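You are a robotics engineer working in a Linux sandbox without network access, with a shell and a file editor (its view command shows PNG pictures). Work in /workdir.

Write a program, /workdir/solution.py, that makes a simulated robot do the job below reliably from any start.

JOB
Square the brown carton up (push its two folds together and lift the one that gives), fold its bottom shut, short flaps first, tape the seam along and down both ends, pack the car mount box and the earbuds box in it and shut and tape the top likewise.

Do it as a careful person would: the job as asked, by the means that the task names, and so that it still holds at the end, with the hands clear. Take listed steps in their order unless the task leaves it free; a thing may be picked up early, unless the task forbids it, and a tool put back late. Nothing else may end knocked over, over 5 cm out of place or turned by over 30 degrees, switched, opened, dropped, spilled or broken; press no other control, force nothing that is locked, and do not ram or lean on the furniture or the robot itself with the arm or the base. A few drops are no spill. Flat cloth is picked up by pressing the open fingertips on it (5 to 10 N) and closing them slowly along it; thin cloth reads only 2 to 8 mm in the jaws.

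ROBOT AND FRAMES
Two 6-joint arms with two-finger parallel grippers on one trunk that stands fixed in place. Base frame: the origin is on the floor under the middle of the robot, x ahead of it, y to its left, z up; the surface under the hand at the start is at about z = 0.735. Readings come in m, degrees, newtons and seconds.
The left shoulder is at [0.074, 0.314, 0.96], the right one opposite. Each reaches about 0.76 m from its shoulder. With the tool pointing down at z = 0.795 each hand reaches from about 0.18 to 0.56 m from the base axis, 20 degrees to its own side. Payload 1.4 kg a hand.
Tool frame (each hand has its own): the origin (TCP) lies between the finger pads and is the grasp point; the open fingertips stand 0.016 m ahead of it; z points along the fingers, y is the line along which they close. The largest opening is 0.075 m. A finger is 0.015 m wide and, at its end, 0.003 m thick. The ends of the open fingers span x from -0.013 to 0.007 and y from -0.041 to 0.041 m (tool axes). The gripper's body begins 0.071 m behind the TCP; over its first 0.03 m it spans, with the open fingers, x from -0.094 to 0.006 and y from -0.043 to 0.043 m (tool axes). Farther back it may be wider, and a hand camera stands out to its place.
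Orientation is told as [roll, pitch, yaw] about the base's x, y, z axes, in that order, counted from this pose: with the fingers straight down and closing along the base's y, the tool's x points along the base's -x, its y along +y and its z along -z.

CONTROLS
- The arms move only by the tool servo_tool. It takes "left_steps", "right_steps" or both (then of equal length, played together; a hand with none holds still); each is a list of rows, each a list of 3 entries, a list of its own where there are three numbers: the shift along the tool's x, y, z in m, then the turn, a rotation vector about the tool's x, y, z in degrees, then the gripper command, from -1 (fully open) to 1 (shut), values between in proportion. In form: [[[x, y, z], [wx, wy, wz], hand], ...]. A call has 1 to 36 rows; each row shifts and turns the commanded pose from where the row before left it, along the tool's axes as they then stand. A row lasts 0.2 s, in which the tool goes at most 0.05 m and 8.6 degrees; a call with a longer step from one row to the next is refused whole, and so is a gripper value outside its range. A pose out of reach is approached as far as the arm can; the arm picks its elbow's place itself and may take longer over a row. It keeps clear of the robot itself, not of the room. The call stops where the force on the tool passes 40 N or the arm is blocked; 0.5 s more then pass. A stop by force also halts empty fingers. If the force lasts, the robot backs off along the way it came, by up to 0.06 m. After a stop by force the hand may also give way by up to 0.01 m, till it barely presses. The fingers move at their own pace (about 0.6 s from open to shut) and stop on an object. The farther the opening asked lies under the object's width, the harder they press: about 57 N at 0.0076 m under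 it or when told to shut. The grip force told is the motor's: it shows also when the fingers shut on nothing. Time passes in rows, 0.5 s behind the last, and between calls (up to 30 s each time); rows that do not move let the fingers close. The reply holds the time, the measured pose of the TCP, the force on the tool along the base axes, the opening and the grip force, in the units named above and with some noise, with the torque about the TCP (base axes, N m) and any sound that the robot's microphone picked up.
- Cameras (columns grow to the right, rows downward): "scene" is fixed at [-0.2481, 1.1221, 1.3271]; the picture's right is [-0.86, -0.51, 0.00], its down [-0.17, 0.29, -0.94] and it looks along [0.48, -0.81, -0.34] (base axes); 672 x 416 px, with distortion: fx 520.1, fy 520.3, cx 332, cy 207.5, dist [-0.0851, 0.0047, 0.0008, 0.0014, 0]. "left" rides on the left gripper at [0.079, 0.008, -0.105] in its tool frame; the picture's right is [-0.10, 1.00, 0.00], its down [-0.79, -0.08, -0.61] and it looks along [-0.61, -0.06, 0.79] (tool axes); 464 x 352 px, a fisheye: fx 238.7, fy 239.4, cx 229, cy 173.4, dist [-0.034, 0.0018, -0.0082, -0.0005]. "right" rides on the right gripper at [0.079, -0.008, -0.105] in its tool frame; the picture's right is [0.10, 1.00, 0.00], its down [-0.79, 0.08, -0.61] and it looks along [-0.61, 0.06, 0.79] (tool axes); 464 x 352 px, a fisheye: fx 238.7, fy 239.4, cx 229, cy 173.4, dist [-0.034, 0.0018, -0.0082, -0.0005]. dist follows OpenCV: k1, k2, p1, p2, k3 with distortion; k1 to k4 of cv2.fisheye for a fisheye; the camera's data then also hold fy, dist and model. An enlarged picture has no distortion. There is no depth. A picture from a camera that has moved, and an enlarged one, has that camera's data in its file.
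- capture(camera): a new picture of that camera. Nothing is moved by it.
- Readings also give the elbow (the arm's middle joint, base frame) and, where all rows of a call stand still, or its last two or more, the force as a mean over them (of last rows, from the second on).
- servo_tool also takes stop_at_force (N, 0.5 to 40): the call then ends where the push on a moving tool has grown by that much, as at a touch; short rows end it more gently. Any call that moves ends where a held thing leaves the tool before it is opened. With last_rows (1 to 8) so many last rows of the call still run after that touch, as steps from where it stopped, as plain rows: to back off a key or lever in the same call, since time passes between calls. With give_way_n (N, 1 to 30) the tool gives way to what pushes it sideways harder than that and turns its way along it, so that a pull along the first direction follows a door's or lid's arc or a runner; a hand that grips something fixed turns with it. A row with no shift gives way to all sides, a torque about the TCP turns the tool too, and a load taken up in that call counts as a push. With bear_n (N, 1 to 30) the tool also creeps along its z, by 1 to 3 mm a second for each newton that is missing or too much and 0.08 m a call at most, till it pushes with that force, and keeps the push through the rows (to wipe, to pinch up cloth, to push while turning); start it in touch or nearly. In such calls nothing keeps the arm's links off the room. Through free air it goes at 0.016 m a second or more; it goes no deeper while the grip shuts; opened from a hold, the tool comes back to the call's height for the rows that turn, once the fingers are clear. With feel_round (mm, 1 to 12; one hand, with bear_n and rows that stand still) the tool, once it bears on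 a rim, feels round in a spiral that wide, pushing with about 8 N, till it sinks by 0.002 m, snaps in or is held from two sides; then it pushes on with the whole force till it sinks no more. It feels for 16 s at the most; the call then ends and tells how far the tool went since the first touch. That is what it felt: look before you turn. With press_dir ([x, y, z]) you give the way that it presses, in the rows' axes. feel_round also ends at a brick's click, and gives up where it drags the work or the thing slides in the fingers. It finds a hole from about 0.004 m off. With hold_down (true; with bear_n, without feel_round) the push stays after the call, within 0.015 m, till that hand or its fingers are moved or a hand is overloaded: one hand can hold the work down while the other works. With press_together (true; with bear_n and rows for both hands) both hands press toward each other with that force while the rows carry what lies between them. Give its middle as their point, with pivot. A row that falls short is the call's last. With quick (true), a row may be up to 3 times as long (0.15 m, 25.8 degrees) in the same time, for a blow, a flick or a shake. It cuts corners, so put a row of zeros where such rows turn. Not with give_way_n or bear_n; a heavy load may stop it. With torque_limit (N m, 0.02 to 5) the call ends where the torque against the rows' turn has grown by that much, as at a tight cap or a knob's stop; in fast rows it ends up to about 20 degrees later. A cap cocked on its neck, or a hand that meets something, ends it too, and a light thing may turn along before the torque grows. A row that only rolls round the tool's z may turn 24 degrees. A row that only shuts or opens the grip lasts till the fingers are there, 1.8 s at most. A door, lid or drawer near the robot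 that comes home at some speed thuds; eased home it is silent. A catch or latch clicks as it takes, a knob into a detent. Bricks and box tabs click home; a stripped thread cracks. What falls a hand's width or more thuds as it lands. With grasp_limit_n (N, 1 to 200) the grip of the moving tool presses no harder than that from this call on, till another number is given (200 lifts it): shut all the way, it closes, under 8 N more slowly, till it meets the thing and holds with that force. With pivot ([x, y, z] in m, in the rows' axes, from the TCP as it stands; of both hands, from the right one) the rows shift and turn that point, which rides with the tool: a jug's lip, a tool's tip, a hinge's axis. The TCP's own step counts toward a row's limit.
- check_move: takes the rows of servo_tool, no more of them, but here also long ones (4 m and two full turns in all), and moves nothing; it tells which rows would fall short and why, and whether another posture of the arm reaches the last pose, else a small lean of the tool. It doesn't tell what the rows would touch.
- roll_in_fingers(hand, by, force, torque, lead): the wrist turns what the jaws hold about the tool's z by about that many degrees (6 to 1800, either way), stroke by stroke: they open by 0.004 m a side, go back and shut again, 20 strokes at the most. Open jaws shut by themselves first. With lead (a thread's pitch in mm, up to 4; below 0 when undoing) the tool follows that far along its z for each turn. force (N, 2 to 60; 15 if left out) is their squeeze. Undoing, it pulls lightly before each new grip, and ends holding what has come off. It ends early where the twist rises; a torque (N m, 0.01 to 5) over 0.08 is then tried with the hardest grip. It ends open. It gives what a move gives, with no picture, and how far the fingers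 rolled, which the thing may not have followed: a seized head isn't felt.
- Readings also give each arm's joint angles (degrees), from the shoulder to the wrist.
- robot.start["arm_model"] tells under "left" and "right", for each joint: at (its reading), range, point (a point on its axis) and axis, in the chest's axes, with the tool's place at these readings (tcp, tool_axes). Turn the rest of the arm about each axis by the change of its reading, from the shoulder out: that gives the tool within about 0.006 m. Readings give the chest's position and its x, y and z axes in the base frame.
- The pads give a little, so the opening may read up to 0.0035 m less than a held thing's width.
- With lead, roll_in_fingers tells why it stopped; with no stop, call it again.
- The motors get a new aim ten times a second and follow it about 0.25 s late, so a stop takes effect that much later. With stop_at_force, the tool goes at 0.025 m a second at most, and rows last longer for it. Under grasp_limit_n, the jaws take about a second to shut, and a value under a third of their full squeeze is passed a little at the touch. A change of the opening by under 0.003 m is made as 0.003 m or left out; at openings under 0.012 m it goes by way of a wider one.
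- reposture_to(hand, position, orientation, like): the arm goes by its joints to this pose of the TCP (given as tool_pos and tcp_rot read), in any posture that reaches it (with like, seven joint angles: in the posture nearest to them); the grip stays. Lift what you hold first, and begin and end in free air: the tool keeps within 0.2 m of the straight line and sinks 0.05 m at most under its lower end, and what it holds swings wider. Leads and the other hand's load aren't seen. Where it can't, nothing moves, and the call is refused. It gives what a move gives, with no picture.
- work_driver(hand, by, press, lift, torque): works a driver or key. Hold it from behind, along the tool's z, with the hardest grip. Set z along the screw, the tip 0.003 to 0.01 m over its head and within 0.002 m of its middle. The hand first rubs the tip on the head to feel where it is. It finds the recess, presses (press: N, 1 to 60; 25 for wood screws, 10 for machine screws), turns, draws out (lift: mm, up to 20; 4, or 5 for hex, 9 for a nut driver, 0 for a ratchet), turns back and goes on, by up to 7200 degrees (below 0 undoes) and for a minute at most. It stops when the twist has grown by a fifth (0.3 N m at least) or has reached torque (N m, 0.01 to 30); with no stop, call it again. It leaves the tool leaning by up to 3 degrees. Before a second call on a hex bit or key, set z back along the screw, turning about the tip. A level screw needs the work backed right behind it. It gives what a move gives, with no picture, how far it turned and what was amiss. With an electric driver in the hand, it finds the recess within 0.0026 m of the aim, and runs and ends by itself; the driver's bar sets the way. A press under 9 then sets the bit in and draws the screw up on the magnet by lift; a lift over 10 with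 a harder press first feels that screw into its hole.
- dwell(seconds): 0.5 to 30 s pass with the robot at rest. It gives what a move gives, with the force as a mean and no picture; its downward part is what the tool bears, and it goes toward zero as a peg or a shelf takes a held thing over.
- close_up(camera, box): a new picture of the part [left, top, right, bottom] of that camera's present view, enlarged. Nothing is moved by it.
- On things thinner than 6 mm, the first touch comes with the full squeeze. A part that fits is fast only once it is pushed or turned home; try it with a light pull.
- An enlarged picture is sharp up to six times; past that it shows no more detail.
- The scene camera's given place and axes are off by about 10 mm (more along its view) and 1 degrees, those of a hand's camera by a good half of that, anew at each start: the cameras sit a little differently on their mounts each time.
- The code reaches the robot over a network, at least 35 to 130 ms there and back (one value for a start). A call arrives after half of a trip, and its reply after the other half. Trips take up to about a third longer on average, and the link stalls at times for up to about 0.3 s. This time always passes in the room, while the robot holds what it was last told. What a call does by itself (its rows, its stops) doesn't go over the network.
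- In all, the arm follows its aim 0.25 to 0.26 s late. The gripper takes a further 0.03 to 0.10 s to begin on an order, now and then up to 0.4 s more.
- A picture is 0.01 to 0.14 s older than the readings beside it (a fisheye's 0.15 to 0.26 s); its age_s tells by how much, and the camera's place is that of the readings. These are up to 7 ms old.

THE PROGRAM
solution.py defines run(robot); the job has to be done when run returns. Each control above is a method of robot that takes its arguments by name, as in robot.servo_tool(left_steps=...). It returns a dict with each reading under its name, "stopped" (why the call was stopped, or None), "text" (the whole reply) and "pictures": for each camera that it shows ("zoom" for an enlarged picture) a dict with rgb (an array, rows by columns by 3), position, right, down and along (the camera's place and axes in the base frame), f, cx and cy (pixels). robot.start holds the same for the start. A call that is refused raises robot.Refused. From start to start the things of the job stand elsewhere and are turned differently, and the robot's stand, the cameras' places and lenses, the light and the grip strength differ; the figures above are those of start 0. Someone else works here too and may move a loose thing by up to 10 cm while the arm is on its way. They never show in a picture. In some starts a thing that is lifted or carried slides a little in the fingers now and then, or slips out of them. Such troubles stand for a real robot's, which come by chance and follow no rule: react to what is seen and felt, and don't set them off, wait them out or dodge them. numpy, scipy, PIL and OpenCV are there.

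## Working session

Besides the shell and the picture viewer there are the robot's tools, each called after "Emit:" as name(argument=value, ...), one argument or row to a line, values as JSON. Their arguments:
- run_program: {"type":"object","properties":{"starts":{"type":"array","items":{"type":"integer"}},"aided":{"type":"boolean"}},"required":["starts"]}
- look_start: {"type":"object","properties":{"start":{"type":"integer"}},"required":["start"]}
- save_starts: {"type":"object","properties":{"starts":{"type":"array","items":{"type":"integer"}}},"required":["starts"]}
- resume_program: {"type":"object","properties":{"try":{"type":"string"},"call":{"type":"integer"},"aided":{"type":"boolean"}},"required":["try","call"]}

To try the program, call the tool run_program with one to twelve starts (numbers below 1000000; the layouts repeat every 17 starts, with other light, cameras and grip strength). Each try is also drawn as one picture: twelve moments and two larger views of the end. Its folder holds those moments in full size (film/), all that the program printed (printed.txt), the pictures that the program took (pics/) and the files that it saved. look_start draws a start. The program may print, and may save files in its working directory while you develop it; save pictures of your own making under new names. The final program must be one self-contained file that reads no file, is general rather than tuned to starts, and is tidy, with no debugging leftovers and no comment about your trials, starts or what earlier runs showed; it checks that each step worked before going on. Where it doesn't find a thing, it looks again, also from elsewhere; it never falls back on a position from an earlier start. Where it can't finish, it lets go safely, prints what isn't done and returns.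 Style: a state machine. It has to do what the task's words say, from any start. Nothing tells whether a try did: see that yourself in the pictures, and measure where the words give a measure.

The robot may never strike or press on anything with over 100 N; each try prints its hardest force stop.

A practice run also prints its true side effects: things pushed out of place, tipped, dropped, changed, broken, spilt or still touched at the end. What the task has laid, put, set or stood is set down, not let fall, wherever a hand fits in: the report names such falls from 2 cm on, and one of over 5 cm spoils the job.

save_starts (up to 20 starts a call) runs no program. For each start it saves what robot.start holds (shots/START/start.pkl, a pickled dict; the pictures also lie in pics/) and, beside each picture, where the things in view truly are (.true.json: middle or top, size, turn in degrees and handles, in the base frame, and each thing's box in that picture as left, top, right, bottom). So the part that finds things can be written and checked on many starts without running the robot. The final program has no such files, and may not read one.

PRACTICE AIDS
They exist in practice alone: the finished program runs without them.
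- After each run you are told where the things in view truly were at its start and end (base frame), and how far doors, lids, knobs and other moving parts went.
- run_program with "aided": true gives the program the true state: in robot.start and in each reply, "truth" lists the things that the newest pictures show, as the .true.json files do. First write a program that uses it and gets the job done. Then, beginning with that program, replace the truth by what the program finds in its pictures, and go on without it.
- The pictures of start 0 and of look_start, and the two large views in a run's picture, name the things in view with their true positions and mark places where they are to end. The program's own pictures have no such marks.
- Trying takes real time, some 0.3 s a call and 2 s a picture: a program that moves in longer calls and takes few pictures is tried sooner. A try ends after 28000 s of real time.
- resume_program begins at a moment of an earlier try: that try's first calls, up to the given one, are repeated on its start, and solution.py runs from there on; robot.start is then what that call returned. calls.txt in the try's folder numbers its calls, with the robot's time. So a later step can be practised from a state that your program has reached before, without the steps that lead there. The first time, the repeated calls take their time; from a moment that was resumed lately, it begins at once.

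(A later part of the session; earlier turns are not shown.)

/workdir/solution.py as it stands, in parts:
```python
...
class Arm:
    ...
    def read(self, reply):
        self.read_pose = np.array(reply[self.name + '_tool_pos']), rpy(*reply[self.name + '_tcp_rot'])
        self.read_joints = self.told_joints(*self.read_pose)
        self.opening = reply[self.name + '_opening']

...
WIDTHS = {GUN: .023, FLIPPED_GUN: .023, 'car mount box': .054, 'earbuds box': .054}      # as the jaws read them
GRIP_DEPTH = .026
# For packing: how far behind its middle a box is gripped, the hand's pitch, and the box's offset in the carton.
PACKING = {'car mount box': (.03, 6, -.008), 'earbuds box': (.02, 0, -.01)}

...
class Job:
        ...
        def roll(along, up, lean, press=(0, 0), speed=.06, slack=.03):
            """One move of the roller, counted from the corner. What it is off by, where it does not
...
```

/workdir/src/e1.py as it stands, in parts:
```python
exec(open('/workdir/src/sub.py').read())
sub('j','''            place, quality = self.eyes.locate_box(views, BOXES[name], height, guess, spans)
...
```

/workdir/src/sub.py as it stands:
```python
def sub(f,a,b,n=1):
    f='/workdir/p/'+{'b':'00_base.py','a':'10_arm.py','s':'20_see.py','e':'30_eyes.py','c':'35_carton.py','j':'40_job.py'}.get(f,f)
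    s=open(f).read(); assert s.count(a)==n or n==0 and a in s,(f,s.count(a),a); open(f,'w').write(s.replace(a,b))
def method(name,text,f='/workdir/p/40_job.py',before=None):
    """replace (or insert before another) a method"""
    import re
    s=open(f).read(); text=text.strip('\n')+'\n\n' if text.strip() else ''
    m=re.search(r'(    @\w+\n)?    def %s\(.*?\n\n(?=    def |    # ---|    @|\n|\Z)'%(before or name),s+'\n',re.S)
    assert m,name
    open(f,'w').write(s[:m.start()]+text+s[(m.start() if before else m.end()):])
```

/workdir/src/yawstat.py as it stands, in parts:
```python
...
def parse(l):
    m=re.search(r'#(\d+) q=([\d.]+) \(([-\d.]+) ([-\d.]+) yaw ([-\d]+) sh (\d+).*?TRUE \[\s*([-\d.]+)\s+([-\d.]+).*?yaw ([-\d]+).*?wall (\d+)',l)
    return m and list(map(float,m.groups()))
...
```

```bash
cd /workdir && sed -n 760,1200p p/40_job.py
```

```text
        u = self.carton.left
        return self.carried(self.right, p, frame(cross(UP, u), x=-UP * cos(lean) - u * sin(lean)), push, ROLLER)

    def gun_aloft(self):
        return self.gun_upright(vec(.44, -.27, .93), -45)

    def run_strip(self):
        left, right = self.arms
        carton, r = self.carton, ROLLER_RADIUS
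        corner = carton.top + UP * CARD / 2 - carton.left * HALF_LENGTH
        axes, fix = np.stack([carton.left, UP, carton.away], 1), vec(0, 0, 0)

        def roll(along, up, lean, press=(0, 0), speed=.06, slack=.03):
            """One move of the roller, counted from the corner. What it is off by, where it does not
            press, is taken out in the next. Gives where it has got to."""
            aim, free = vec(along, up, 0), vec(*press, 0) == 0
            goal = self.gun_upright(corner + axes @ (aim + fix * free), lean, axes[:, :2] @ press)
            self.body.move({right: goal}, speed)
            reached = (right.pose(goal.at)[0] - corner) @ axes
            fix[:] = np.clip(fix + .6 * (aim - reached), -.025, .025) * free
            if norm(aim - reached) > slack:
                raise Trouble('the roller has left its way')
            return reached

        self.body.fly({right: self.gun_aloft()})
        self.check_hold(right)
        roll(-.05, -.045, -42, speed=.15)
        roll(-.025, -.048, -42)
        self.body.sounds = ''
        for up in (-.048, -.031, -.015, -.002):
            roll(-r, up, -42, (4.5, 0), slack=.05)
        if not any(roll(-.008, r + .004, -38, (1, 0))[1] > r - .002 for _ in range(4)):
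            raise Trouble('the roller does not get over the edge')
        if not any(roll(.008, r + .002, -27)[0] > .004 for _ in range(4)):
            raise Trouble('the roller does not get over the edge')
        roll(.016, r, -20, (0, -3))
        for along in (.04, .068, .095):
            roll(along, r, -15, (0, -6))
        self.body.move({left: [self.holding(0, 0, .045), self.holding(.06, 0, .045)]}, .1)
        self.body.fly({left: left.posture((-20, 5, 100, 70, 90, 0))})
        for along in (.13, .17, .2, .22):
            roll(along, r, -15, (0, -6.5))
        unrolled = 'rip' in self.body.sounds
        roll(.222, r, -20, (0, -1))
        for along, up, lean in ((.25, r, -30), (.275, .016, -38), (.3, .028, -46), (.325, .028, -48), (.345, .01, -52)):
            if unrolled and 'snap' not in self.body.sounds:
                roll(along, up, lean, (0, -1), slack=.08)
        self.body.move({right: [self.gun_upright(corner + axes @ (along, .08, 0), -35) for along in (.27, 0)]}, .2)
        self.body.move({right: self.gun_aloft()}, .2)

    def lay_gun_down(self):
        self.body.fly({self.right: raised(self.resting(self.right, GUN_REST), .1)})
        self.put(self.right, GUN_REST)
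        self.rest(self.right)

    def spin(self):
        """Turns the carton end for end."""
        self.bring_round(MIDDLE + (0, 0, 180))
        self.carton = self.carton._replace(yaw=self.carton.yaw - 180)
        return 'tape'

    def aligned(self, place=MIDDLE, aside=.068):
        """The standing carton, brought back to this place if it has strayed."""
        if (abs(place - self.carton[:3]) > (.038, aside, 14)).any():
            self.bring_round(place, aside * .75)
        return self.carton

    def bring_round(self, place, aside=.05):
        """Turns the carton bit by bit, and shifts it as it turns, till it has this x, y and yaw."""
        for _ in range(9):
            x, y, to_go = place - self.carton[:3]
            if abs(x) < .028 and abs(y) < aside and abs(to_go) < 7:
                return
            self.twist(np.clip(to_go, -62, 62) if abs(to_go) >= 7 else -40, vec(x, y, 0))
        raise Trouble('the carton does not turn round')

    def twist(self, angle, shift):
        """Two fingertips on opposite walls turn the standing carton, and shift it as far as that allows."""
        carton, sense, choices = self.carton, np.sign(angle), []
        for wall in range(4):
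            out = turn(UP * 90 * wall) @ carton.away
            depth, lever = (HALF_LENGTH, .04) if wall % 2 else (HALF_WIDTH, .07)
            spot = out * depth + cross(UP, out) * sense * lever
            room = 137 - (atan2(spot[1], spot[0] * sense) - 25) % 360       # for the arms to stay side by side
            if room > 15:
                rim = spot + UP * FLAP * (carton.near[wall] < 20)
                stages, end = self.pegs(sense * min(abs(angle), room), shift, rim, out, lever)
                ease = min(-2, *(arm.ease(stage[arm]) for stage in stages for arm in self.arms))
                choices.append((ease, room, stages, end))
        _, _, (before, *stages, after), end = max(choices, key=lambda choice: choice[:2])
        self.body.fly({arm: raised(goal, .055) for arm, goal in before.items()})
        self.body.reach(before)
        self.body.move(in_turn(*stages), .06)
        self.body.move({arm: [goal, raised(goal, .055)] for arm, goal in after.items()})
        self.find_carton(end)

    def pegs(self, angle, shift, spot, out, lever):
        """The stages of a twist with the left fingertip at this spot of a wall's rim, and the carton after it."""
        def stage(k, off=0):
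            turned = turn(UP * angle * k / 8)
            return {arm: arm.against(middles[k] + UP * spot[2] + turned @ level(spot + out * off) * arm.side,
                                     turned @ out * arm.side, 0 if off else 1) for arm in self.arms}

        carton = self.carton
        middles, most = [carton.top], abs(angle) * lever * .0012
        for share in np.linspace(0, 1, 9)[1:]:
            way = turn(UP * angle * share) @ out
            middles.append(middles[-1] + way * np.clip(way @ (carton.top + shift - middles[-1]), -most, most))
        end = Carton(*middles[-1][:2], carton.yaw + angle, *carton[3:])
        return [stage(0, .018), *map(stage, range(9)), stage(8, .018)], end

    # ------------------------------------------------------------ states: turning over and packing

    def turn_over(self):
        """Two fingertips on the end walls make an axle, on which the carton swings onto its side.
        They only hold there with the hands nearly level."""
        carton = self.aligned()
        lying = Carton(self.bench[0] + .025, .02, -90, 90, False, FOLDED, UNFOLDED)
        axle = carton.centre - carton.away * .046 + UP * .002

        def clamp(arm, slant, p, stance, force=7, off=.004):
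            inward = -stance.left * arm.side
            axes = frame(inward * cos(slant) + stance.away * sin(slant) - UP * .2, x=stance.away - UP * .5)
            return Goal(p - inward * (HALF_LENGTH + off), axes, SHUT, inward * force)

        def rolled(tilt, lift=0):
            return vec(lying.x - .127, lying.y, BOARD_TOP + lift) + turn(Y * tilt) @ vec(-.125, 0, .129), lying

        def go(*stages, speed=.04):
            self.body.move({arm: [clamp(arm, slants[arm], *stage) for stage in stages] for arm in self.arms}, speed)

        slants = {arm: max(range(14, 34, 3), key=lambda slant: arm.ease(
            clamp(arm, slant, axle, carton, 0, .025), clamp(arm, slant, *rolled(60)))) for arm in self.arms}
        self.body.fly({arm: clamp(arm, slants[arm], axle + UP * .1, carton, 0, .03) for arm in self.arms})
        self.body.reach({arm: clamp(arm, slants[arm], axle, carton, 0, .025) for arm in self.arms})
        go((axle, carton, 0), (axle, carton), (axle + vec(.02, 0, .035), carton), (axle + vec(.025, 0, .06), carton))
        go(rolled(60, .01), rolled(70), rolled(80, -.002), rolled(90, -.005), (*rolled(90, -.005), 0))
        go((*rolled(90), 0, .025), (*rolled(90, .12), 0, .035), speed=.15)
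        if self.find_carton(lying, carton).standing:
            raise Trouble('the carton did not tip over')
        return 'tip_up'

    def pack(self):
        """Sets the next box down across the middle of the carton, clear of the short flaps' swing."""
        arm, name = self.left, list(BOXES)[len(self.packed)]
        back, pitch, offset = PACKING[name]
        self.aligned(MIDDLE + (-.02, .018, 0), .036)
        self.rest(*self.arms)
        self.park(name)
        self.pick(arm, name, lambda place: self.box_holds(name, place, back, pitch))
        floor, (p, R) = self.load_top(), arm.pose()

        def inside(foot, tilt, offset=offset):
            carton = self.carton
            axes = turn(-carton.left * tilt) @ frame(UP, x=carton.away * -np.sign(self.held[arm].axes[0, 0]))
            return self.carried(arm, level(carton.centre + carton.away * offset) + UP * foot, axes)

        self.body.move({arm: Goal(p + UP * .1, R)})
        self.body.fly({arm: inside(.97, 16 + pitch)._replace(p=vec(.36, .25, .97))})
        self.check_hold(arm)
        self.body.reach({arm: inside(.97, 16 + pitch, 0)})
        self.views = [self.check_hold(arm)]
        quality, carton = self.match([self.carton], NEAR)
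        if quality < .55 or not alike(vec(*carton[:3]), self.carton[:3], .03, 10):
            raise Trouble('the carton is not under the box')
        self.carton = carton
        self.body.reach({arm: [inside(.96, 15 + pitch, .006), inside(.9, 8 + pitch, .004)]}, .1)
        self.body.reach({arm: [inside(.85, 5 + pitch / 2), inside(floor + .035, 1)]}, .1)
        self.let_go(arm, inside(floor, 0))
        way_out = level(carton.centre - carton.away * .034)
        self.body.move({arm: [Goal(way_out + UP * height, rpy(0, -tilt, carton.yaw + 90), gap(.07))
                              for height, tilt in ((.86, 0), (.96, 14))]})
        packed = self.holds(name)
        self.find_carton()
        if not packed:
            raise Trouble(f'the {name} is not in the carton')
        return self.after_packing(name)

    def after_packing(self, name):
        self.packed.append(name)
        self.rest(self.left)
        return 'pack' if len(self.packed) < len(BOXES) else 'fold_short_flaps'

    def return_gun(self):
        self.move_gun(self.gun_home)
        return None

    # ------------------------------------------------------------ the machine

    def lift_clear(self, arm):
        """Eases the hand's push, and draws it back and up."""
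        here = Goal(*arm.pose(), SHUT if self.held[arm] else min(arm.grip, gap(.012)))
        self.body.move({arm: here}, .05)
        back = backed(here, 0 if self.held[arm] else .045)
        self.body.move({arm: [back, arm.above(back, np.clip(.98 - back.p[2], .02, .22))]}, .1)

    def free_hands(self):
        """Puts down what the hands hold, and brings them to rest."""
        for arm in self.arms:
            if self.held[arm]:
                name = self.held[arm].name
                place = self.places[name]
                self.body.fly({arm: arm.above(self.resting(arm, place), .2 if name in BOXES else .1)})
                self.put(arm, place)
        self.body.fly({arm: arm.posture(REST, OPEN) for arm in self.arms})
        for arm in self.arms:
            self.body.anchor(arm)

    def make_safe(self):
        """Whether the hands could be emptied."""
        for _ in range(3):
            for arm in self.arms:
                self.attempt(self.lift_clear, arm)
            if not self.attempt(self.free_hands):
                break
        return not any(self.held.values())

    def take_stock(self, state):
        """Looks how things stand after a step has failed, and names the state that suits that."""
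        known = self.carton
        if state in ('survey', 'make_room', 'turn_gun', 'return_gun'):
            return state
        if state in ('place_flat', 'square', 'ease_creases', 'tip_up', 'true_up') and not self.ends_taped:
            carton = self.find_carton(known, *[known._replace(standing=standing, shear=shear) for standing, shear in (
                (False, 2), (False, 30), (False, 60), (False, 90), (True, 94), (True, 110))])
            return ('true_up' if carton.standing else 'place_flat' if carton.shear < 12 else
                    'square' if carton.shear < 45 else 'ease_creases' if carton.shear < 85 else 'tip_up')
        if state in ('turn_over', 'tip_up'):
            carton = self.find_carton(known, *[Carton(*known[:4], *stance) for stance in (
                (True, FOLDED, UNFOLDED), (False, FOLDED, UNFOLDED), (True, UNFOLDED, FOLDED))])
            return 'tip_up' if not carton.standing else 'turn_over' if carton.near == FOLDED else 'pack'
        if state == 'fold_short_flaps':
            folds = itertools.product((0,), (97, 50, 0), (0,), (97, 50, 0))
            self.find_carton(*[known._replace(near=near) for near in folds])
            return state
        if state == 'fold_long_flaps':
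            return state if max(self.find_long_flaps()) > 20 else 'fold_short_flaps'
        if state == 'tape':
            if not alike(self.places[GUN], GUN_REST, .028, 18):
                self.move_gun(GUN_REST)
            self.find_carton(known._replace(near=FOLDED), known._replace(near=SPRUNG))
            return self.after_taping() if self.strip_shows() else state
        self.find_carton()
        if state == 'pack':
            name = list(BOXES)[len(self.packed)]
            return self.after_packing(name) if self.places[name] is None and self.holds(name) else 'make_room'
        return state

    def attempt(self, step, *arguments):
        """What a step gives, or the trouble that it ran into."""
        try:
            return step(*arguments)
        except (Trouble, self.body.robot.Refused) as trouble:
            for arm in self.arms:
                if self.held[arm] and arm.opening < WIDTHS[self.held[arm].name] - .012:
                    self.lose(arm)
            return Trouble(str(trouble))

    def run(self, state='survey'):
        failures = Counter()
        while state:
            outcome = self.attempt(getattr(self, state))
            while isinstance(outcome, Trouble):
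                print(f'{state}: {outcome}')
                failures[state, self.ends_taped] += 1
                if not self.make_safe() or failures[state, self.ends_taped] > 5:
                    return self.give_up(state)
                outcome = self.attempt(self.take_stock, state)
            state = outcome

    def give_up(self, state):
        if self.gun_home is not None and state != 'return_gun':
            if isinstance(self.attempt(self.return_gun), Trouble):
                self.make_safe()
        print(f'Not done: stuck at "{state}", with {self.ends_taped} of 4 seam ends taped and '
              f'{len(self.packed)} of {len(BOXES)} boxes packed.')


def run(robot):
    Job(robot).run()
```

```bash
cd /workdir && python3 - <<'E'
exec(open('/workdir/src/sub.py').read())
sub('j', "if not any(roll(.008, r + .002, -27)[0] > .004 for _ in range(4)):", "if not any(roll(.009, r + .002, -27)[0] > .0065 for _ in range(5)):")
sub('j', "failures[state, self.ends_taped] > 5:", "failures[state, self.ends_taped] > RETRIES:")
sub('j', "GRIP_DEPTH = .026\n", "GRIP_DEPTH = .026\nRETRIES = 8     # of one step\n")
E
cat p/[0-9]*.py > solution.py && diff solution.py final_114.py; python3 -c "import ast;ast.parse(open('solution.py').read())" && cp solution.py final_116.py
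```

```text
1016d1015
< RETRIES = 8     # of one step
1786c1785
<         if not any(roll(.009, r + .002, -27)[0] > .0065 for _ in range(5)):
---
>         if not any(roll(.008, r + .002, -27)[0] > .004 for _ in range(4)):
2018c2017
<                 if not self.make_safe() or failures[state, self.ends_taped] > RETRIES:
---
>                 if not self.make_safe() or failures[state, self.ends_taped] > 5:
```

Emit:
run_program(
  starts=[63,64,65,66,67,68,69,70,71,72,73,74],
)

```text
start 63: the program ran to its end; ended at 809 s after 484 calls; force stops 0; side effects: none; picture: runs/116_start63/film.png
truly, at the start (base frame, m): brown carton middle [0.327, -0.257, 0.743], turned -14.0 degrees; car mount box middle [0.261, 0.039, 0.765], turned 18.0 degrees; brown carton inside top [0.316, -0.3, 0.819], turned -14.0 degrees; earbuds box middle [0.416, -0.012, 0.757], turned -47.0 degrees; brown carton front bottom flap middle [0.305, -0.343, 0.743], turned to 0.0 degrees (shut 90.0, open 0.0); brown carton back bottom flap middle [0.45, -0.38, 0.752], turned to 0.0 degrees (shut 90.0, open 0.0); brown carton left bottom flap middle [0.272, -0.331, 0.749], turned to 0.0 degrees (shut 90.0, open 0.0); packing board middle [0.387, -0.321, 0.738], turned -89.0 degrees; brown carton back wall middle [0.472, -0.294, 0.752], turned to 178.0 degrees (shut 90.0, open 0.0); brown carton left wall middle [0.293, -0.249, 0.749], turned to 2.0 degrees (shut 90.0, open 0.0); short pink lead middle [0.419, 0.488, 0.737]; brown carton front top flap middle [0.348, -0.171, 0.743], turned to 0.0 degrees (shut 90.0, open 0.0); brown carton left top flap middle [0.313, -0.166, 0.749], turned to 0.0 degrees (shut 90.0, open 0.0); brown carton back top flap middle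 [0.494, -0.207, 0.752], turned to 0.0 degrees (shut 90.0, open 0.0); narrow pink plug middle [0.502, 0.469, 0.739], turned -90.0 degrees; brown carton right top flap middle [0.527, -0.22, 0.745], turned to -0.0 degrees (shut 90.0, open 0.0)
truly, at the end (base frame, m): brown carton middle [0.353, 0.025, 0.793], turned 91.0 degrees; car mount box middle [0.41, 0.028, 0.769], turned 89.0 degrees; brown carton inside top [0.43, 0.026, 0.749], turned 91.0 degrees; earbuds box middle [0.556, 0.217, 0.751], turned -91.0 degrees; brown carton right top flap middle [0.428, 0.139, 0.878], turned to 0.3 degrees (shut 90.0, open 0.0); packing board middle [0.387, -0.32, 0.738], turned -89.0 degrees; brown carton left top flap middle [0.432, -0.084, 0.878], turned to 1.0 degrees (shut 90.0, open 0.0); brown carton right wall middle [0.429, 0.139, 0.793], turned to 88.7 degrees (shut 90.0, open 0.0); brown carton front top flap middle [0.353, 0.025, 0.882], turned to -0.6 degrees (shut 90.0, open 0.0); brown carton left wall middle [0.432, -0.084, 0.793], turned to 88.7 degrees (shut 90.0, open 0.0); short pink lead middle [0.419, 0.488, 0.737]; brown carton right bottom flap middle [0.43, 0.101, 0.751], turned to 96.7 degrees (shut 90.0, open 0.0); narrow pink plug middle [0.502, 0.469, 0.739], turned -90.0 degrees; brown carton back top flap middle [0.507, 0.03, 0.882], turned to 0.2 degrees (shut 90.0, open 0.0); brown carton left bottom flap middle [0.43, -0.046, 0.751], turned to 96.4 degrees (shut 90.0, open 0.0); wide pink plug middle [0.501, 0.509, 0.739], turned -90.0 degrees
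truly, parts that move: brown carton front bottom flap turns from 90 (shut) to 0 (open) degrees: 0 at the start, -0.9 to 90.8 on the way, 90.6 at the end; brown carton back bottom flap turns from 90 (shut) to 0 (open) degrees: 0 at the start, -15.9 to 90.8 on the way, 90.6 at the end; brown carton left bottom flap turns from 90 (shut) to 0 (open) degrees: 0 at the start, 0 to 163.5 on the way, 96.4 at the end; brown carton back wall turns from 90 (shut) to 0 (open) degrees: 178 at the start, 45 to 178 on the way, 91.3 at the end; brown carton left wall turns from 90 (shut) to 0 (open) degrees: 2 at the start, 2 to 135 on the way, 88.7 at the end; brown carton front top flap turns from 90 (shut) to 0 (open) degrees: 0 at the start, -1.9 to 9.9 on the way, -0.6 at the end; brown carton left top flap turns from 90 (shut) to 0 (open) degrees: 0 at the start, 0 to 2.2 on the way, 1 at the end; brown carton back top flap turns from 90 (shut) to 0 (open) degrees: 0 at the start, -12.9 to 9.2 on the way, 0.2 at the end
pack: the earbuds box cannot be taken where it is
make_room: there is no room for the earbuds box
make_room: there is no room for the earbuds box
make_room: there is no room for the earbuds box
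make_room: there is no room for the earbuds box
make_room: there is no room for the earbuds box
make_room: there is no room for the earbuds box
make_room: there is no room for the earbuds box
make_room: there is no room for the earbuds box
make_room: there is no room for the earbuds box
Not done: stuck at "make_room", with 2 of 4 seam ends taped and 1 of 2 boxes packed.

start 64: the program ran to its end; ended at 987 s after 597 calls; force stops 1, the hardest at 40 N; side effects: none; picture: runs/116_start64/film.png
truly, at the start (base frame, m): brown carton middle [0.487, -0.161, 0.743], turned -89.0 degrees; car mount box middle [0.374, 0.132, 0.765], turned -52.0 degrees; brown carton inside top [0.443, -0.162, 0.819], turned -89.0 degrees; earbuds box middle [0.58, 0.041, 0.757], turned -157.0 degrees; brown carton left bottom flap middle [0.402, -0.127, 0.749], turned to 0.0 degrees (shut 90.0, open 0.0); brown carton front bottom flap middle [0.399, -0.162, 0.743], turned to 0.0 degrees (shut 90.0, open 0.0); brown carton back bottom flap middle [0.4, -0.312, 0.752], turned to 0.0 degrees (shut 90.0, open 0.0); brown carton left wall middle [0.487, -0.126, 0.749], turned to 2.0 degrees (shut 90.0, open 0.0); brown carton back wall middle [0.489, -0.311, 0.752], turned to 178.0 degrees (shut 90.0, open 0.0); packing board middle [0.538, -0.236, 0.738], turned -89.0 degrees; brown carton left top flap middle [0.572, -0.125, 0.749], turned to 0.0 degrees (shut 90.0, open 0.0); brown carton front top flap middle [0.576, -0.16, 0.743], turned to 0.0 degrees (shut 90.0, open 0.0); brown carton back top flap middle [0.578, -0.31, 0.752], turned to 0.0 degrees (shut 90.0, open 0.0)
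truly, at the end (base frame, m): brown carton middle [0.512, 0.008, 0.793], turned -86.0 degrees; brown carton right wall middle [0.442, -0.11, 0.793], turned to 88.2 degrees (shut 90.0, open 0.0); brown carton left wall middle [0.428, 0.113, 0.793], turned to 88.2 degrees (shut 90.0, open 0.0); brown carton right top flap middle [0.439, -0.073, 0.834], turned to 99.0 degrees (shut 90.0, open 0.0); brown carton left top flap middle [0.432, 0.075, 0.834], turned to 100.0 degrees (shut 90.0, open 0.0); packing board middle [0.538, -0.236, 0.738], turned -89.0 degrees; brown carton back top flap middle [0.397, -0.003, 0.844], turned to 90.3 degrees (shut 90.0, open 0.0); brown carton back wall middle [0.359, -0.006, 0.793], turned to 91.8 degrees (shut 90.0, open 0.0); brown carton front top flap middle [0.474, 0.006, 0.844], turned to 90.7 degrees (shut 90.0, open 0.0); brown carton back bottom flap middle [0.397, -0.003, 0.743], turned to 90.0 degrees (shut 90.0, open 0.0); red tape gun middle [0.536, -0.584, 0.77], turned 11.0 degrees; short pink lead middle [0.569, 0.538, 0.737]
truly, parts that move: brown carton left bottom flap turns from 90 (shut) to 0 (open) degrees: 0 at the start, 0 to 163.7 on the way, 95.8 at the end; brown carton front bottom flap turns from 90 (shut) to 0 (open) degrees: 0 at the start, -0.2 to 90.7 on the way, 90 at the end; brown carton back bottom flap turns from 90 (shut) to 0 (open) degrees: 0 at the start, -13.4 to 90.6 on the way, 90 at the end; brown carton left wall turns from 90 (shut) to 0 (open) degrees: 2 at the start, 2 to 135 on the way, 88.2 at the end; brown carton back wall turns from 90 (shut) to 0 (open) degrees: 178 at the start, 45 to 178 on the way, 91.8 at the end; brown carton left top flap turns from 90 (shut) to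 0 (open) degrees: 0 at the start, 0 to 164.3 on the way, 100 at the end; brown carton front top flap turns from 90 (shut) to 0 (open) degrees: 0 at the start, -2.1 to 90.7 on the way, 90.7 at the end; brown carton back top flap turns from 90 (shut) to 0 (open) degrees: 0 at the start, -13.6 to 90.7 on the way, 90.3 at the end
pack: the earbuds box has slid in the fingers

start 65: the program ran to its end; ended at 1149 s after 674 calls; force stops 0; side effects: none; picture: runs/116_start65/film.png
truly, at the start (base frame, m): brown carton middle [0.368, -0.108, 0.743], turned -85.0 degrees; car mount box middle [0.334, 0.151, 0.765], turned -102.0 degrees; brown carton inside top [0.323, -0.112, 0.819], turned -85.0 degrees; earbuds box middle [0.474, 0.082, 0.757], turned 105.0 degrees; brown carton back bottom flap middle [0.292, -0.265, 0.752], turned to 0.0 degrees (shut 90.0, open 0.0); brown carton front bottom flap middle [0.279, -0.115, 0.743], turned to 0.0 degrees (shut 90.0, open 0.0); brown carton left bottom flap middle [0.28, -0.08, 0.749], turned to 0.0 degrees (shut 90.0, open 0.0); brown carton back wall middle [0.38, -0.257, 0.752], turned to 178.0 degrees (shut 90.0, open 0.0); brown carton left wall middle [0.365, -0.073, 0.749], turned to 2.0 degrees (shut 90.0, open 0.0); short pink lead middle [0.469, 0.538, 0.737]; packing board middle [0.435, -0.246, 0.738], turned -91.0 degrees; brown carton back top flap middle [0.469, -0.25, 0.752], turned to 0.0 degrees (shut 90.0, open 0.0); brown carton front top flap middle [0.456, -0.1, 0.743], turned to 0.0 degrees (shut 90.0, open 0.0); brown carton left top flap middle [0.449, -0.066, 0.749], turned to 0.0 degrees (shut 90.0, open 0.0); short blue lead middle [0.469, 0.623, 0.737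]; narrow pink plug middle [0.552, 0.519, 0.739], turned -90.0 degrees
truly, at the end (base frame, m): brown carton middle [0.499, 0.004, 0.793], turned -87.0 degrees; packing board middle [0.436, -0.246, 0.738], turned -91.0 degrees; brown carton left wall middle [0.416, 0.114, 0.793], turned to 92.3 degrees (shut 90.0, open 0.0); brown carton left top flap middle [0.416, 0.076, 0.835], turned to 98.1 degrees (shut 90.0, open 0.0); brown carton right wall middle [0.428, -0.109, 0.793], turned to 92.3 degrees (shut 90.0, open 0.0); brown carton right top flap middle [0.428, -0.072, 0.834], turned to 99.5 degrees (shut 90.0, open 0.0); brown carton back top flap middle [0.383, 0.003, 0.844], turned to 90.4 degrees (shut 90.0, open 0.0); brown carton back wall middle [0.345, 0.001, 0.793], turned to 87.7 degrees (shut 90.0, open 0.0); brown carton front top flap middle [0.461, 0.001, 0.844], turned to 90.5 degrees (shut 90.0, open 0.0); short pink lead middle [0.469, 0.538, 0.737]; red tape gun middle [0.425, -0.596, 0.77], turned 9.0 degrees; narrow pink plug middle [0.552, 0.519, 0.739], turned -90.0 degrees; wide pink plug middle [0.551, 0.559, 0.739], turned -90.0 degrees; short blue lead middle [0.469, 0.623, 0.737]; narrow blue plug middle [0.552, 0.604, 0.739], turned -90.0 degrees
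truly, parts that move: brown carton back bottom flap turns from 90 (shut) to 0 (open) degrees: 0 at the start, -14.1 to 90.7 on the way, 90 at the end; brown carton front bottom flap turns from 90 (shut) to 0 (open) degrees: 0 at the start, -0.5 to 90.7 on the way, 90 at the end; brown carton left bottom flap turns from 90 (shut) to 0 (open) degrees: 0 at the start, 0 to 162.7 on the way, 95.1 at the end; brown carton back wall turns from 90 (shut) to 0 (open) degrees: 178 at the start, 45 to 178 on the way, 87.7 at the end; brown carton left wall turns from 90 (shut) to 0 (open) degrees: 2 at the start, 2 to 135 on the way, 92.3 at the end; brown carton back top flap turns from 90 (shut) to 0 (open) degrees: 0 at the start, -12.9 to 90.6 on the way, 90.4 at the end; brown carton front top flap turns from 90 (shut) to 0 (open) degrees: 0 at the start, -2.2 to 90.6 on the way, 90.5 at the end; brown carton left top flap turns from 90 (shut) to 0 (open) degrees: 0 at the start, 0 to 162.2 on the way, 98.1 at the end
tape: stopped in row 1 (right hand): the held thing left the tool; the commanded pose is now the measured one
spin: the right hand is held up
tape: the tape gun has slid in the fingers

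start 66: the program ran to its end; ended at 1376 s after 760 calls; force stops 0; side effects: none; picture: runs/116_start66/film.png
truly, at the start (base frame, m): brown carton middle [0.418, -0.184, 0.743], turned -80.0 degrees; car mount box middle [0.355, 0.022, 0.765], turned 37.0 degrees; brown carton inside top [0.374, -0.191, 0.819], turned -80.0 degrees; earbuds box middle [0.466, 0.079, 0.757], turned 21.0 degrees; brown carton left bottom flap middle [0.329, -0.163, 0.749], turned to 0.0 degrees (shut 90.0, open 0.0); brown carton front bottom flap middle [0.331, -0.199, 0.743], turned to 0.0 degrees (shut 90.0, open 0.0); brown carton left wall middle [0.413, -0.149, 0.749], turned to 2.0 degrees (shut 90.0, open 0.0); brown carton back bottom flap middle [0.356, -0.347, 0.752], turned to 0.0 degrees (shut 90.0, open 0.0); packing board middle [0.445, -0.228, 0.738], turned -90.0 degrees; brown carton back wall middle [0.443, -0.332, 0.752], turned to 178.0 degrees (shut 90.0, open 0.0); brown carton right bottom flap middle [0.365, -0.381, 0.745], turned to -0.0 degrees (shut 90.0, open 0.0); brown carton left top flap middle [0.496, -0.135, 0.749], turned to 0.0 degrees (shut 90.0, open 0.0); brown carton front top flap middle [0.506, -0.169, 0.743], turned to 0.0 degrees (shut 90.0, open 0.0); brown carton right wall middle [0.449, -0.367, 0.745], turned to 2.0 degrees (shut 90.0, open 0.0); brown carton back top flap middle [0.531, -0.317, 0.752], turned to 0.0 degrees (shut 90.0, open 0.0); short pink lead middle [0.469, 0.588, 0.737]
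truly, at the end (base frame, m): brown carton middle [0.495, -0.011, 0.793], turned -87.0 degrees; brown carton left wall middle [0.412, 0.097, 0.793], turned to 90.5 degrees (shut 90.0, open 0.0); brown carton right wall middle [0.423, -0.126, 0.793], turned to 90.5 degrees (shut 90.0, open 0.0); brown carton left top flap middle [0.414, 0.059, 0.834], turned to 99.0 degrees (shut 90.0, open 0.0); brown carton right top flap middle [0.422, -0.089, 0.833], turned to 101.5 degrees (shut 90.0, open 0.0); packing board middle [0.445, -0.228, 0.738], turned -90.0 degrees; brown carton back top flap middle [0.379, -0.016, 0.844], turned to 90.5 degrees (shut 90.0, open 0.0); brown carton back wall middle [0.341, -0.018, 0.793], turned to 89.5 degrees (shut 90.0, open 0.0); brown carton front top flap middle [0.457, -0.013, 0.843], turned to 90.9 degrees (shut 90.0, open 0.0); red tape gun middle [0.436, -0.576, 0.77], turned 10.0 degrees; short pink lead middle [0.469, 0.588, 0.737]; narrow pink plug middle [0.552, 0.569, 0.739], turned -90.0 degrees
truly, parts that move: brown carton left bottom flap turns from 90 (shut) to 0 (open) degrees: 0 at the start, -0.1 to 163 on the way, 95.5 at the end; brown carton front bottom flap turns from 90 (shut) to 0 (open) degrees: 0 at the start, 0 to 90.9 on the way, 90 at the end; brown carton left wall turns from 90 (shut) to 0 (open) degrees: 2 at the start, 2 to 135 on the way, 90.5 at the end; brown carton back bottom flap turns from 90 (shut) to 0 (open) degrees: 0 at the start, -14.9 to 90.8 on the way, 90 at the end; brown carton back wall turns from 90 (shut) to 0 (open) degrees: 178 at the start, 45 to 178 on the way, 89.5 at the end; brown carton right bottom flap turns from 90 (shut) to 0 (open) degrees: -0 at the start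, -0 to 164.3 on the way, 96.3 at the end; brown carton left top flap turns from 90 (shut) to 0 (open) degrees: 0 at the start, 0 to 163.4 on the way, 99 at the end; brown carton front top flap turns from 90 (shut) to 0 (open) degrees: 0 at the start, -1.7 to 91 on the way, 90.9 at the end
square: the carton does not open
ease_creases: the carton is not seen as it should stand
tape: stopped in row 4 (right hand): the held thing left the tool; the commanded pose is now the measured one
tape: the tape gun has slid in the fingers
tape: the tape gun has slid in the fingers

start 67: the program ran to its end; ended at 1010 s after 616 calls; force stops 0; side effects: none; picture: runs/116_start67/film.png
truly, at the start (base frame, m): brown carton middle [0.378, -0.057, 0.743], turned -30.0 degrees; car mount box middle [0.293, 0.186, 0.765], turned 4.0 degrees; brown carton inside top [0.356, -0.095, 0.819], turned -30.0 degrees; earbuds box middle [0.478, 0.186, 0.757], turned -22.0 degrees; brown carton left bottom flap middle [0.305, -0.113, 0.749], turned to 0.0 degrees (shut 90.0, open 0.0); brown carton left wall middle [0.347, -0.039, 0.749], turned to 2.0 degrees (shut 90.0, open 0.0); brown carton front bottom flap middle [0.334, -0.134, 0.743], turned to 0.0 degrees (shut 90.0, open 0.0); brown carton left top flap middle [0.389, 0.035, 0.749], turned to 0.0 degrees (shut 90.0, open 0.0); packing board middle [0.425, -0.178, 0.738], turned -90.0 degrees; brown carton front top flap middle [0.421, 0.021, 0.743], turned to 0.0 degrees (shut 90.0, open 0.0); brown carton back bottom flap middle [0.464, -0.208, 0.752], turned to 0.0 degrees (shut 90.0, open 0.0); brown carton back wall middle [0.508, -0.13, 0.752], turned to 178.0 degrees (shut 90.0, open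 0.0); brown carton back top flap middle [0.552, -0.053, 0.752], turned to 0.0 degrees (shut 90.0, open 0.0); brown carton right top flap middle [0.58, -0.074, 0.745], turned to -0.0 degrees (shut 90.0, open 0.0); short pink lead middle [0.469, 0.638, 0.737]; short blue lead middle [0.469, 0.723, 0.737]
truly, at the end (base frame, m): brown carton middle [0.497, 0.036, 0.793], turned -90.0 degrees; brown carton left wall middle [0.42, 0.148, 0.793], turned to 89.9 degrees (shut 90.0, open 0.0); brown carton left top flap middle [0.42, 0.111, 0.833], turned to 100.4 degrees (shut 90.0, open 0.0); packing board middle [0.426, -0.178, 0.738], turned -90.0 degrees; brown carton right wall middle [0.42, -0.076, 0.793], turned to 89.9 degrees (shut 90.0, open 0.0); brown carton back top flap middle [0.381, 0.036, 0.844], turned to 90.8 degrees (shut 90.0, open 0.0); brown carton right top flap middle [0.42, -0.038, 0.833], turned to 100.2 degrees (shut 90.0, open 0.0); brown carton back wall middle [0.343, 0.036, 0.793], turned to 90.1 degrees (shut 90.0, open 0.0); brown carton front top flap middle [0.459, 0.036, 0.843], turned to 91.0 degrees (shut 90.0, open 0.0); red tape gun middle [0.422, -0.529, 0.77], turned 10.0 degrees; brown carton back bottom flap middle [0.381, 0.036, 0.743], turned to 90.0 degrees (shut 90.0, open 0.0); brown carton front bottom flap middle [0.459, 0.036, 0.743], turned to 90.0 degrees (shut 90.0, open 0.0); short pink lead middle [0.469, 0.638, 0.737]
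truly, parts that move: brown carton left bottom flap turns from 90 (shut) to 0 (open) degrees: 0 at the start, 0 to 163.6 on the way, 95.8 at the end; brown carton left wall turns from 90 (shut) to 0 (open) degrees: 2 at the start, 2 to 135 on the way, 89.9 at the end; brown carton front bottom flap turns from 90 (shut) to 0 (open) degrees: 0 at the start, -0.3 to 91 on the way, 90 at the end; brown carton left top flap turns from 90 (shut) to 0 (open) degrees: 0 at the start, 0 to 164.1 on the way, 100.4 at the end; brown carton front top flap turns from 90 (shut) to 0 (open) degrees: 0 at the start, -2.5 to 91 on the way, 91 at the end; brown carton back bottom flap turns from 90 (shut) to 0 (open) degrees: 0 at the start, -14.8 to 91 on the way, 90 at the end; brown carton back wall turns from 90 (shut) to 0 (open) degrees: 178 at the start, 45 to 178 on the way, 90.1 at the end; brown carton back top flap turns from 90 (shut) to 0 (open) degrees: 0 at the start, -11.4 to 90.9 on the way, 90.8 at the end
tape: the roller has left its way

start 68: the program ran to its end; ended at 932 s after 517 calls; force stops 0; side effects: none; picture: runs/116_start68/film.png
truly, at the start (base frame, m): brown carton middle [0.435, -0.01, 0.743], turned -90.0 degrees; car mount box middle [0.335, 0.272, 0.765], turned -138.0 degrees; brown carton inside top [0.39, -0.01, 0.819], turned -90.0 degrees; earbuds box middle [0.555, 0.281, 0.757], turned 176.0 degrees; brown carton back bottom flap middle [0.346, -0.16, 0.752], turned to 0.0 degrees (shut 90.0, open 0.0); brown carton front bottom flap middle [0.346, -0.01, 0.743], turned to 0.0 degrees (shut 90.0, open 0.0); brown carton left bottom flap middle [0.35, 0.025, 0.749], turned to 0.0 degrees (shut 90.0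, open 0.0); brown carton back wall middle [0.435, -0.16, 0.752], turned to 178.0 degrees (shut 90.0, open 0.0); brown carton left wall middle [0.435, 0.025, 0.749], turned to 2.0 degrees (shut 90.0, open 0.0); packing board middle [0.485, -0.085, 0.738], turned -90.0 degrees; brown carton back top flap middle [0.524, -0.16, 0.752], turned to 0.0 degrees (shut 90.0, open 0.0); brown carton front top flap middle [0.523, -0.01, 0.743], turned to 0.0 degrees (shut 90.0, open 0.0); brown carton left top flap middle [0.519, 0.025, 0.749], turned to 0.0 degrees (shut 90.0, open 0.0); short pink lead middle [0.519, 0.688, 0.737]; red tape gun middle [0.479, -0.436, 0.77], turned 10.0 degrees
truly, at the end (base frame, m): brown carton middle [0.493, 0.007, 0.793], turned -87.0 degrees; brown carton left wall middle [0.411, 0.116, 0.793], turned to 90.4 degrees (shut 90.0, open 0.0); brown carton left top flap middle [0.412, 0.078, 0.835], turned to 98.1 degrees (shut 90.0, open 0.0); brown carton right wall middle [0.422, -0.108, 0.793], turned to 90.4 degrees (shut 90.0, open 0.0); brown carton right top flap middle [0.421, -0.07, 0.834], turned to 99.9 degrees (shut 90.0, open 0.0); red tape gun middle [0.479, -0.436, 0.77], turned 10.0 degrees; brown carton back top flap middle [0.378, 0.003, 0.844], turned to 90.8 degrees (shut 90.0, open 0.0); brown carton back wall middle [0.34, 0.001, 0.793], turned to 89.6 degrees (shut 90.0, open 0.0); brown carton front top flap middle [0.455, 0.005, 0.843], turned to 90.9 degrees (shut 90.0, open 0.0); packing board middle [0.485, -0.085, 0.738], turned -90.0 degrees
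truly, parts that move: brown carton back bottom flap turns from 90 (shut) to 0 (open) degrees: 0 at the start, -15.3 to 90.8 on the way, 90 at the end; brown carton front bottom flap turns from 90 (shut) to 0 (open) degrees: 0 at the start, -0.3 to 90.9 on the way, 90 at the end; brown carton left bottom flap turns from 90 (shut) to 0 (open) degrees: 0 at the start, 0 to 162.4 on the way, 95 at the end; brown carton back wall turns from 90 (shut) to 0 (open) degrees: 178 at the start, 45 to 178 on the way, 89.6 at the end; brown carton left wall turns from 90 (shut) to 0 (open) degrees: 2 at the start, 2 to 135 on the way, 90.4 at the end; brown carton back top flap turns from 90 (shut) to 0 (open) degrees: 0 at the start, -13.2 to 90.9 on the way, 90.8 at the end; brown carton front top flap turns from 90 (shut) to 0 (open) degrees: 0 at the start, -3.5 to 90.9 on the way, 90.9 at the end; brown carton left top flap turns from 90 (shut) to 0 (open) degrees: 0 at the start, 0 to 162.2 on the way, 98.1 at the end

start 69: the program ran to its end; ended at 900 s after 543 calls; force stops 0; side effects: none; picture: runs/116_start69/film.png
truly, at the start (base frame, m): brown carton middle [0.494, -0.053, 0.743], turned -80.0 degrees; car mount box middle [0.368, 0.131, 0.765], turned 159.0 degrees; brown carton inside top [0.45, -0.06, 0.819], turned -80.0 degrees; earbuds box middle [0.564, 0.207, 0.757], turned -107.0 degrees; brown carton front bottom flap middle [0.407, -0.068, 0.743], turned to 0.0 degrees (shut 90.0, open 0.0); brown carton left bottom flap middle [0.405, -0.033, 0.749], turned to 0.0 degrees (shut 90.0, open 0.0); brown carton back bottom flap middle [0.432, -0.216, 0.752], turned to 0.0 degrees (shut 90.0, open 0.0); brown carton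 left wall middle [0.488, -0.018, 0.749], turned to 2.0 degrees (shut 90.0, open 0.0); brown carton back wall middle [0.52, -0.201, 0.752], turned to 178.0 degrees (shut 90.0, open 0.0); packing board middle [0.543, -0.145, 0.738], turned -90.0 degrees; brown carton left top flap middle [0.572, -0.004, 0.749], turned to 0.0 degrees (shut 90.0, open 0.0); brown carton front top flap middle [0.582, -0.038, 0.743], turned to 0.0 degrees (shut 90.0, open 0.0); brown carton back top flap middle [0.607, -0.186, 0.752], turned to 0.0 degrees (shut 90.0, open 0.0); short pink lead middle [0.569, 0.638, 0.737]
truly, at the end (base frame, m): brown carton middle [0.519, 0.01, 0.793], turned -88.0 degrees; brown carton left wall middle [0.438, 0.118, 0.793], turned to 89.2 degrees (shut 90.0, open 0.0); brown carton left top flap middle [0.44, 0.08, 0.832], turned to 101.7 degrees (shut 90.0, open 0.0); brown carton right wall middle [0.447, -0.106, 0.793], turned to 89.2 degrees (shut 90.0, open 0.0); brown carton right top flap middle [0.445, -0.068, 0.834], turned to 98.5 degrees (shut 90.0, open 0.0); brown carton back top flap middle [0.404, 0.003, 0.844], turned to 90.6 degrees (shut 90.0, open 0.0); packing board middle [0.543, -0.145, 0.738], turned -90.0 degrees; brown carton back wall middle [0.366, 0.002, 0.793], turned to 90.8 degrees (shut 90.0, open 0.0); brown carton front top flap middle [0.481, 0.008, 0.843], turned to 90.9 degrees (shut 90.0, open 0.0); red tape gun middle [0.54, -0.495, 0.77], turned 11.0 degrees
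truly, parts that move: brown carton front bottom flap turns from 90 (shut) to 0 (open) degrees: 0 at the start, 0 to 90.8 on the way, 90 at the end; brown carton left bottom flap turns from 90 (shut) to 0 (open) degrees: 0 at the start, 0 to 163.6 on the way, 95.7 at the end; brown carton back bottom flap turns from 90 (shut) to 0 (open) degrees: 0 at the start, -13.7 to 90.8 on the way, 90 at the end; brown carton left wall turns from 90 (shut) to 0 (open) degrees: 2 at the start, 2 to 135 on the way, 89.2 at the end; brown carton back wall turns from 90 (shut) to 0 (open) degrees: 178 at the start, 45 to 178 on the way, 90.8 at the end; brown carton left top flap turns from 90 (shut) to 0 (open) degrees: 0 at the start, 0 to 164.1 on the way, 101.7 at the end; brown carton front top flap turns from 90 (shut) to 0 (open) degrees: 0 at the start, -2.7 to 91 on the way, 90.9 at the end; brown carton back top flap turns from 90 (shut) to 0 (open) degrees: 0 at the start, -9.9 to 90.9 on the way, 90.6 at the end

start 70: the program ran to its end; ended at 1147 s after 648 calls; force stops 0; side effects: none; picture: runs/116_start70/film.png
truly, at the start (base frame, m): brown carton middle [0.44, -0.005, 0.743], turned -91.0 degrees; car mount box middle [0.344, 0.224, 0.765], turned 51.0 degrees; brown carton inside top [0.395, -0.004, 0.819], turned -91.0 degrees; earbuds box middle [0.566, 0.289, 0.757], turned 146.0 degrees; red tape gun middle [0.478, -0.431, 0.77], turned 9.0 degrees; brown carton right bottom flap middle [0.352, -0.188, 0.745], turned to -0.0 degrees (shut 90.0, open 0.0); brown carton back bottom flap middle [0.349, -0.153, 0.752], turned to 0.0 degrees (shut 90.0, open 0.0); short pink lead middle [0.518, 0.689, 0.737]; brown carton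 back wall middle [0.438, -0.155, 0.752], turned to 178.0 degrees (shut 90.0, open 0.0); short blue lead middle [0.518, 0.774, 0.737]; narrow pink plug middle [0.602, 0.669, 0.739], turned -90.0 degrees; brown carton back top flap middle [0.527, -0.156, 0.752], turned to 0.0 degrees (shut 90.0, open 0.0); wide pink plug middle [0.601, 0.709, 0.739], turned -90.0 degrees; narrow blue plug middle [0.602, 0.754, 0.739], turned -90.0 degrees; short white lead middle [0.518, 0.858, 0.737]; packing board middle [0.489, -0.08, 0.738], turned -91.0 degrees
truly, at the end (base frame, m): brown carton middle [0.513, -0.005, 0.793], turned -87.0 degrees; brown carton right wall middle [0.442, -0.12, 0.793], turned to 90.4 degrees (shut 90.0, open 0.0); brown carton right top flap middle [0.441, -0.082, 0.833], turned to 100.7 degrees (shut 90.0, open 0.0); red tape gun middle [0.48, -0.431, 0.77], turned 8.0 degrees; brown carton left wall middle [0.431, 0.104, 0.793], turned to 90.4 degrees (shut 90.0, open 0.0); brown carton left top flap middle [0.432, 0.066, 0.834], turned to 98.7 degrees (shut 90.0, open 0.0); brown carton back top flap middle [0.398, -0.009, 0.844], turned to 90.6 degrees (shut 90.0, open 0.0); brown carton back wall middle [0.36, -0.011, 0.793], turned to 89.6 degrees (shut 90.0, open 0.0); brown carton front top flap middle [0.475, -0.007, 0.843], turned to 90.9 degrees (shut 90.0, open 0.0); packing board middle [0.489, -0.08, 0.738], turned -91.0 degrees
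truly, parts that move: brown carton right bottom flap turns from 90 (shut) to 0 (open) degrees: -0 at the start, -0 to 164.8 on the way, 96.4 at the end; brown carton back bottom flap turns from 90 (shut) to 0 (open) degrees: 0 at the start, -15.8 to 90.8 on the way, 90 at the end; brown carton back wall turns from 90 (shut) to 0 (open) degrees: 178 at the start, 45 to 178 on the way, 89.6 at the end; brown carton back top flap turns from 90 (shut) to 0 (open) degrees: 0 at the start, -12.3 to 90.9 on the way, 90.6 at the end; brown carton front top flap turns from 90 (shut) to 0 (open) degrees: 0 at the start, -3.4 to 91 on the way, 90.9 at the end; brown carton left top flap turns from 90 (shut) to 0 (open) degrees: 0 at the start, 0 to 163.4 on the way, 98.7 at the end; brown carton left wall turns from 90 (shut) to 0 (open) degrees: 2 at the start, 2 to 135 on the way, 90.4 at the end; brown carton front bottom flap turns from 90 (shut) to 0 (open) degrees: 0 at the start, -0.1 to 90.9 on the way, 90 at the end
tape: stopped in row 4 (right hand): the held thing left the tool; the commanded pose is now the measured one
tape: stopped in row 15 (right hand): the held thing left the tool; the commanded pose is now the measured one

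start 71: the program ran to its end; ended at 950 s after 561 calls; force stops 0; side effects: none; picture: runs/116_start71/film.png
truly, at the start (base frame, m): brown carton middle [0.328, -0.148, 0.743], turned -90.0 degrees; car mount box middle [0.257, 0.044, 0.765], turned -131.0 degrees; brown carton inside top [0.284, -0.148, 0.819], turned -90.0 degrees; earbuds box middle [0.46, 0.151, 0.757], turned 121.0 degrees; brown carton back wall middle [0.329, -0.298, 0.752], turned to 178.0 degrees (shut 90.0, open 0.0); packing board middle [0.378, -0.223, 0.738], turned -90.0 degrees; brown carton left wall middle [0.328, -0.113, 0.749], turned to 2.0 degrees (shut 90.0, open 0.0); brown carton back top flap middle [0.417, -0.297, 0.752], turned to 0.0 degrees (shut 90.0, open 0.0); brown carton back bottom flap middle [0.24, -0.298, 0.752], turned to 0.0 degrees (shut 90.0, open 0.0); brown carton front top flap middle [0.417, -0.148, 0.743], turned to 0.0 degrees (shut 90.0, open 0.0); brown carton front bottom flap middle [0.24, -0.148, 0.743], turned to 0.0 degrees (shut 90.0, open 0.0); brown carton left top flap middle [0.413, -0.112, 0.749], turned to 0.0 degrees (shut 90.0, open 0.0); brown carton left bottom flap middle [0.243, -0.113, 0.749], turned to 0.0 degrees (shut 90.0, open 0.0); short pink lead middle [0.419, 0.588, 0.737]; narrow pink plug middle [0.502, 0.569, 0.739], turned -90.0 degrees; wide pink plug middle [0.501, 0.609, 0.739], turned -90.0 degrees
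truly, at the end (base frame, m): brown carton middle [0.505, 0.007, 0.793], turned -86.0 degrees; packing board middle [0.379, -0.223, 0.738], turned -90.0 degrees; brown carton left wall middle [0.421, 0.113, 0.793], turned to 89.6 degrees (shut 90.0, open 0.0); brown carton right wall middle [0.436, -0.11, 0.793], turned to 89.6 degrees (shut 90.0, open 0.0); brown carton left top flap middle [0.424, 0.075, 0.834], turned to 99.6 degrees (shut 90.0, open 0.0); brown carton right top flap middle [0.433, -0.073, 0.834], turned to 98.6 degrees (shut 90.0, open 0.0); brown carton back top flap middle [0.39, -0.002, 0.843], turned to 90.8 degrees (shut 90.0, open 0.0); red tape gun middle [0.381, -0.573, 0.77], turned 11.0 degrees; brown carton back wall middle [0.352, -0.004, 0.793], turned to 90.4 degrees (shut 90.0, open 0.0); brown carton front top flap middle [0.467, 0.004, 0.843], turned to 90.9 degrees (shut 90.0, open 0.0); short pink lead middle [0.419, 0.588, 0.737]; narrow pink plug middle [0.502, 0.569, 0.739], turned -90.0 degrees; wide pink plug middle [0.501, 0.609, 0.739], turned -90.0 degrees; short blue lead middle [0.419, 0.673, 0.737]
truly, parts that move: brown carton back wall turns from 90 (shut) to 0 (open) degrees: 178 at the start, 45 to 178 on the way, 90.4 at the end; brown carton left wall turns from 90 (shut) to 0 (open) degrees: 2 at the start, 2 to 135 on the way, 89.6 at the end; brown carton back top flap turns from 90 (shut) to 0 (open) degrees: 0 at the start, -14.6 to 90.9 on the way, 90.8 at the end; brown carton back bottom flap turns from 90 (shut) to 0 (open) degrees: 0 at the start, -14.2 to 90.9 on the way, 90 at the end; brown carton front top flap turns from 90 (shut) to 0 (open) degrees: 0 at the start, -2.6 to 90.9 on the way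, 90.9 at the end; brown carton front bottom flap turns from 90 (shut) to 0 (open) degrees: 0 at the start, -0.5 to 90.9 on the way, 90.1 at the end; brown carton left top flap turns from 90 (shut) to 0 (open) degrees: 0 at the start, 0 to 164 on the way, 99.6 at the end; brown carton left bottom flap turns from 90 (shut) to 0 (open) degrees: 0 at the start, 0 to 163.5 on the way, 95.7 at the end

start 72: the program ran to its end; ended at 987 s after 545 calls; force stops 0; side effects: none; picture: runs/116_start72/film.png
truly, at the start (base frame, m): brown carton middle [0.335, -0.168, 0.743], turned -101.0 degrees; car mount box middle [0.334, 0.076, 0.765], turned -123.0 degrees; brown carton inside top [0.291, -0.16, 0.819], turned -101.0 degrees; earbuds box middle [0.406, 0.219, 0.757], turned 39.0 degrees; brown carton back top flap middle [0.394, -0.332, 0.752], turned to 0.0 degrees (shut 90.0, open 0.0); brown carton back wall middle [0.307, -0.316, 0.752], turned to 178.0 degrees (shut 90.0, open 0.0); brown carton front top flap middle [0.422, -0.185, 0.743], turned to 0.0 degrees (shut 90.0, open 0.0); packing board middle [0.393, -0.18, 0.738], turned -89.0 degrees; brown carton left top flap middle [0.425, -0.149, 0.749], turned to 0.0 degrees (shut 90.0, open 0.0); brown carton left wall middle [0.341, -0.134, 0.749], turned to 2.0 degrees (shut 90.0, open 0.0); brown carton left bottom flap middle [0.258, -0.118, 0.749], turned to 0.0 degrees (shut 90.0, open 0.0); brown carton back bottom flap middle [0.22, -0.299, 0.752], turned to 0.0 degrees (shut 90.0, open 0.0); brown carton front bottom flap middle [0.247, -0.152, 0.743], turned to 0.0 degrees (shut 90.0, open 0.0); red tape gun middle [0.391, -0.531, 0.77], turned 11.0 degrees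; carton leaflet middle [0.766, -0.205, 0.868], turned -92.0 degrees
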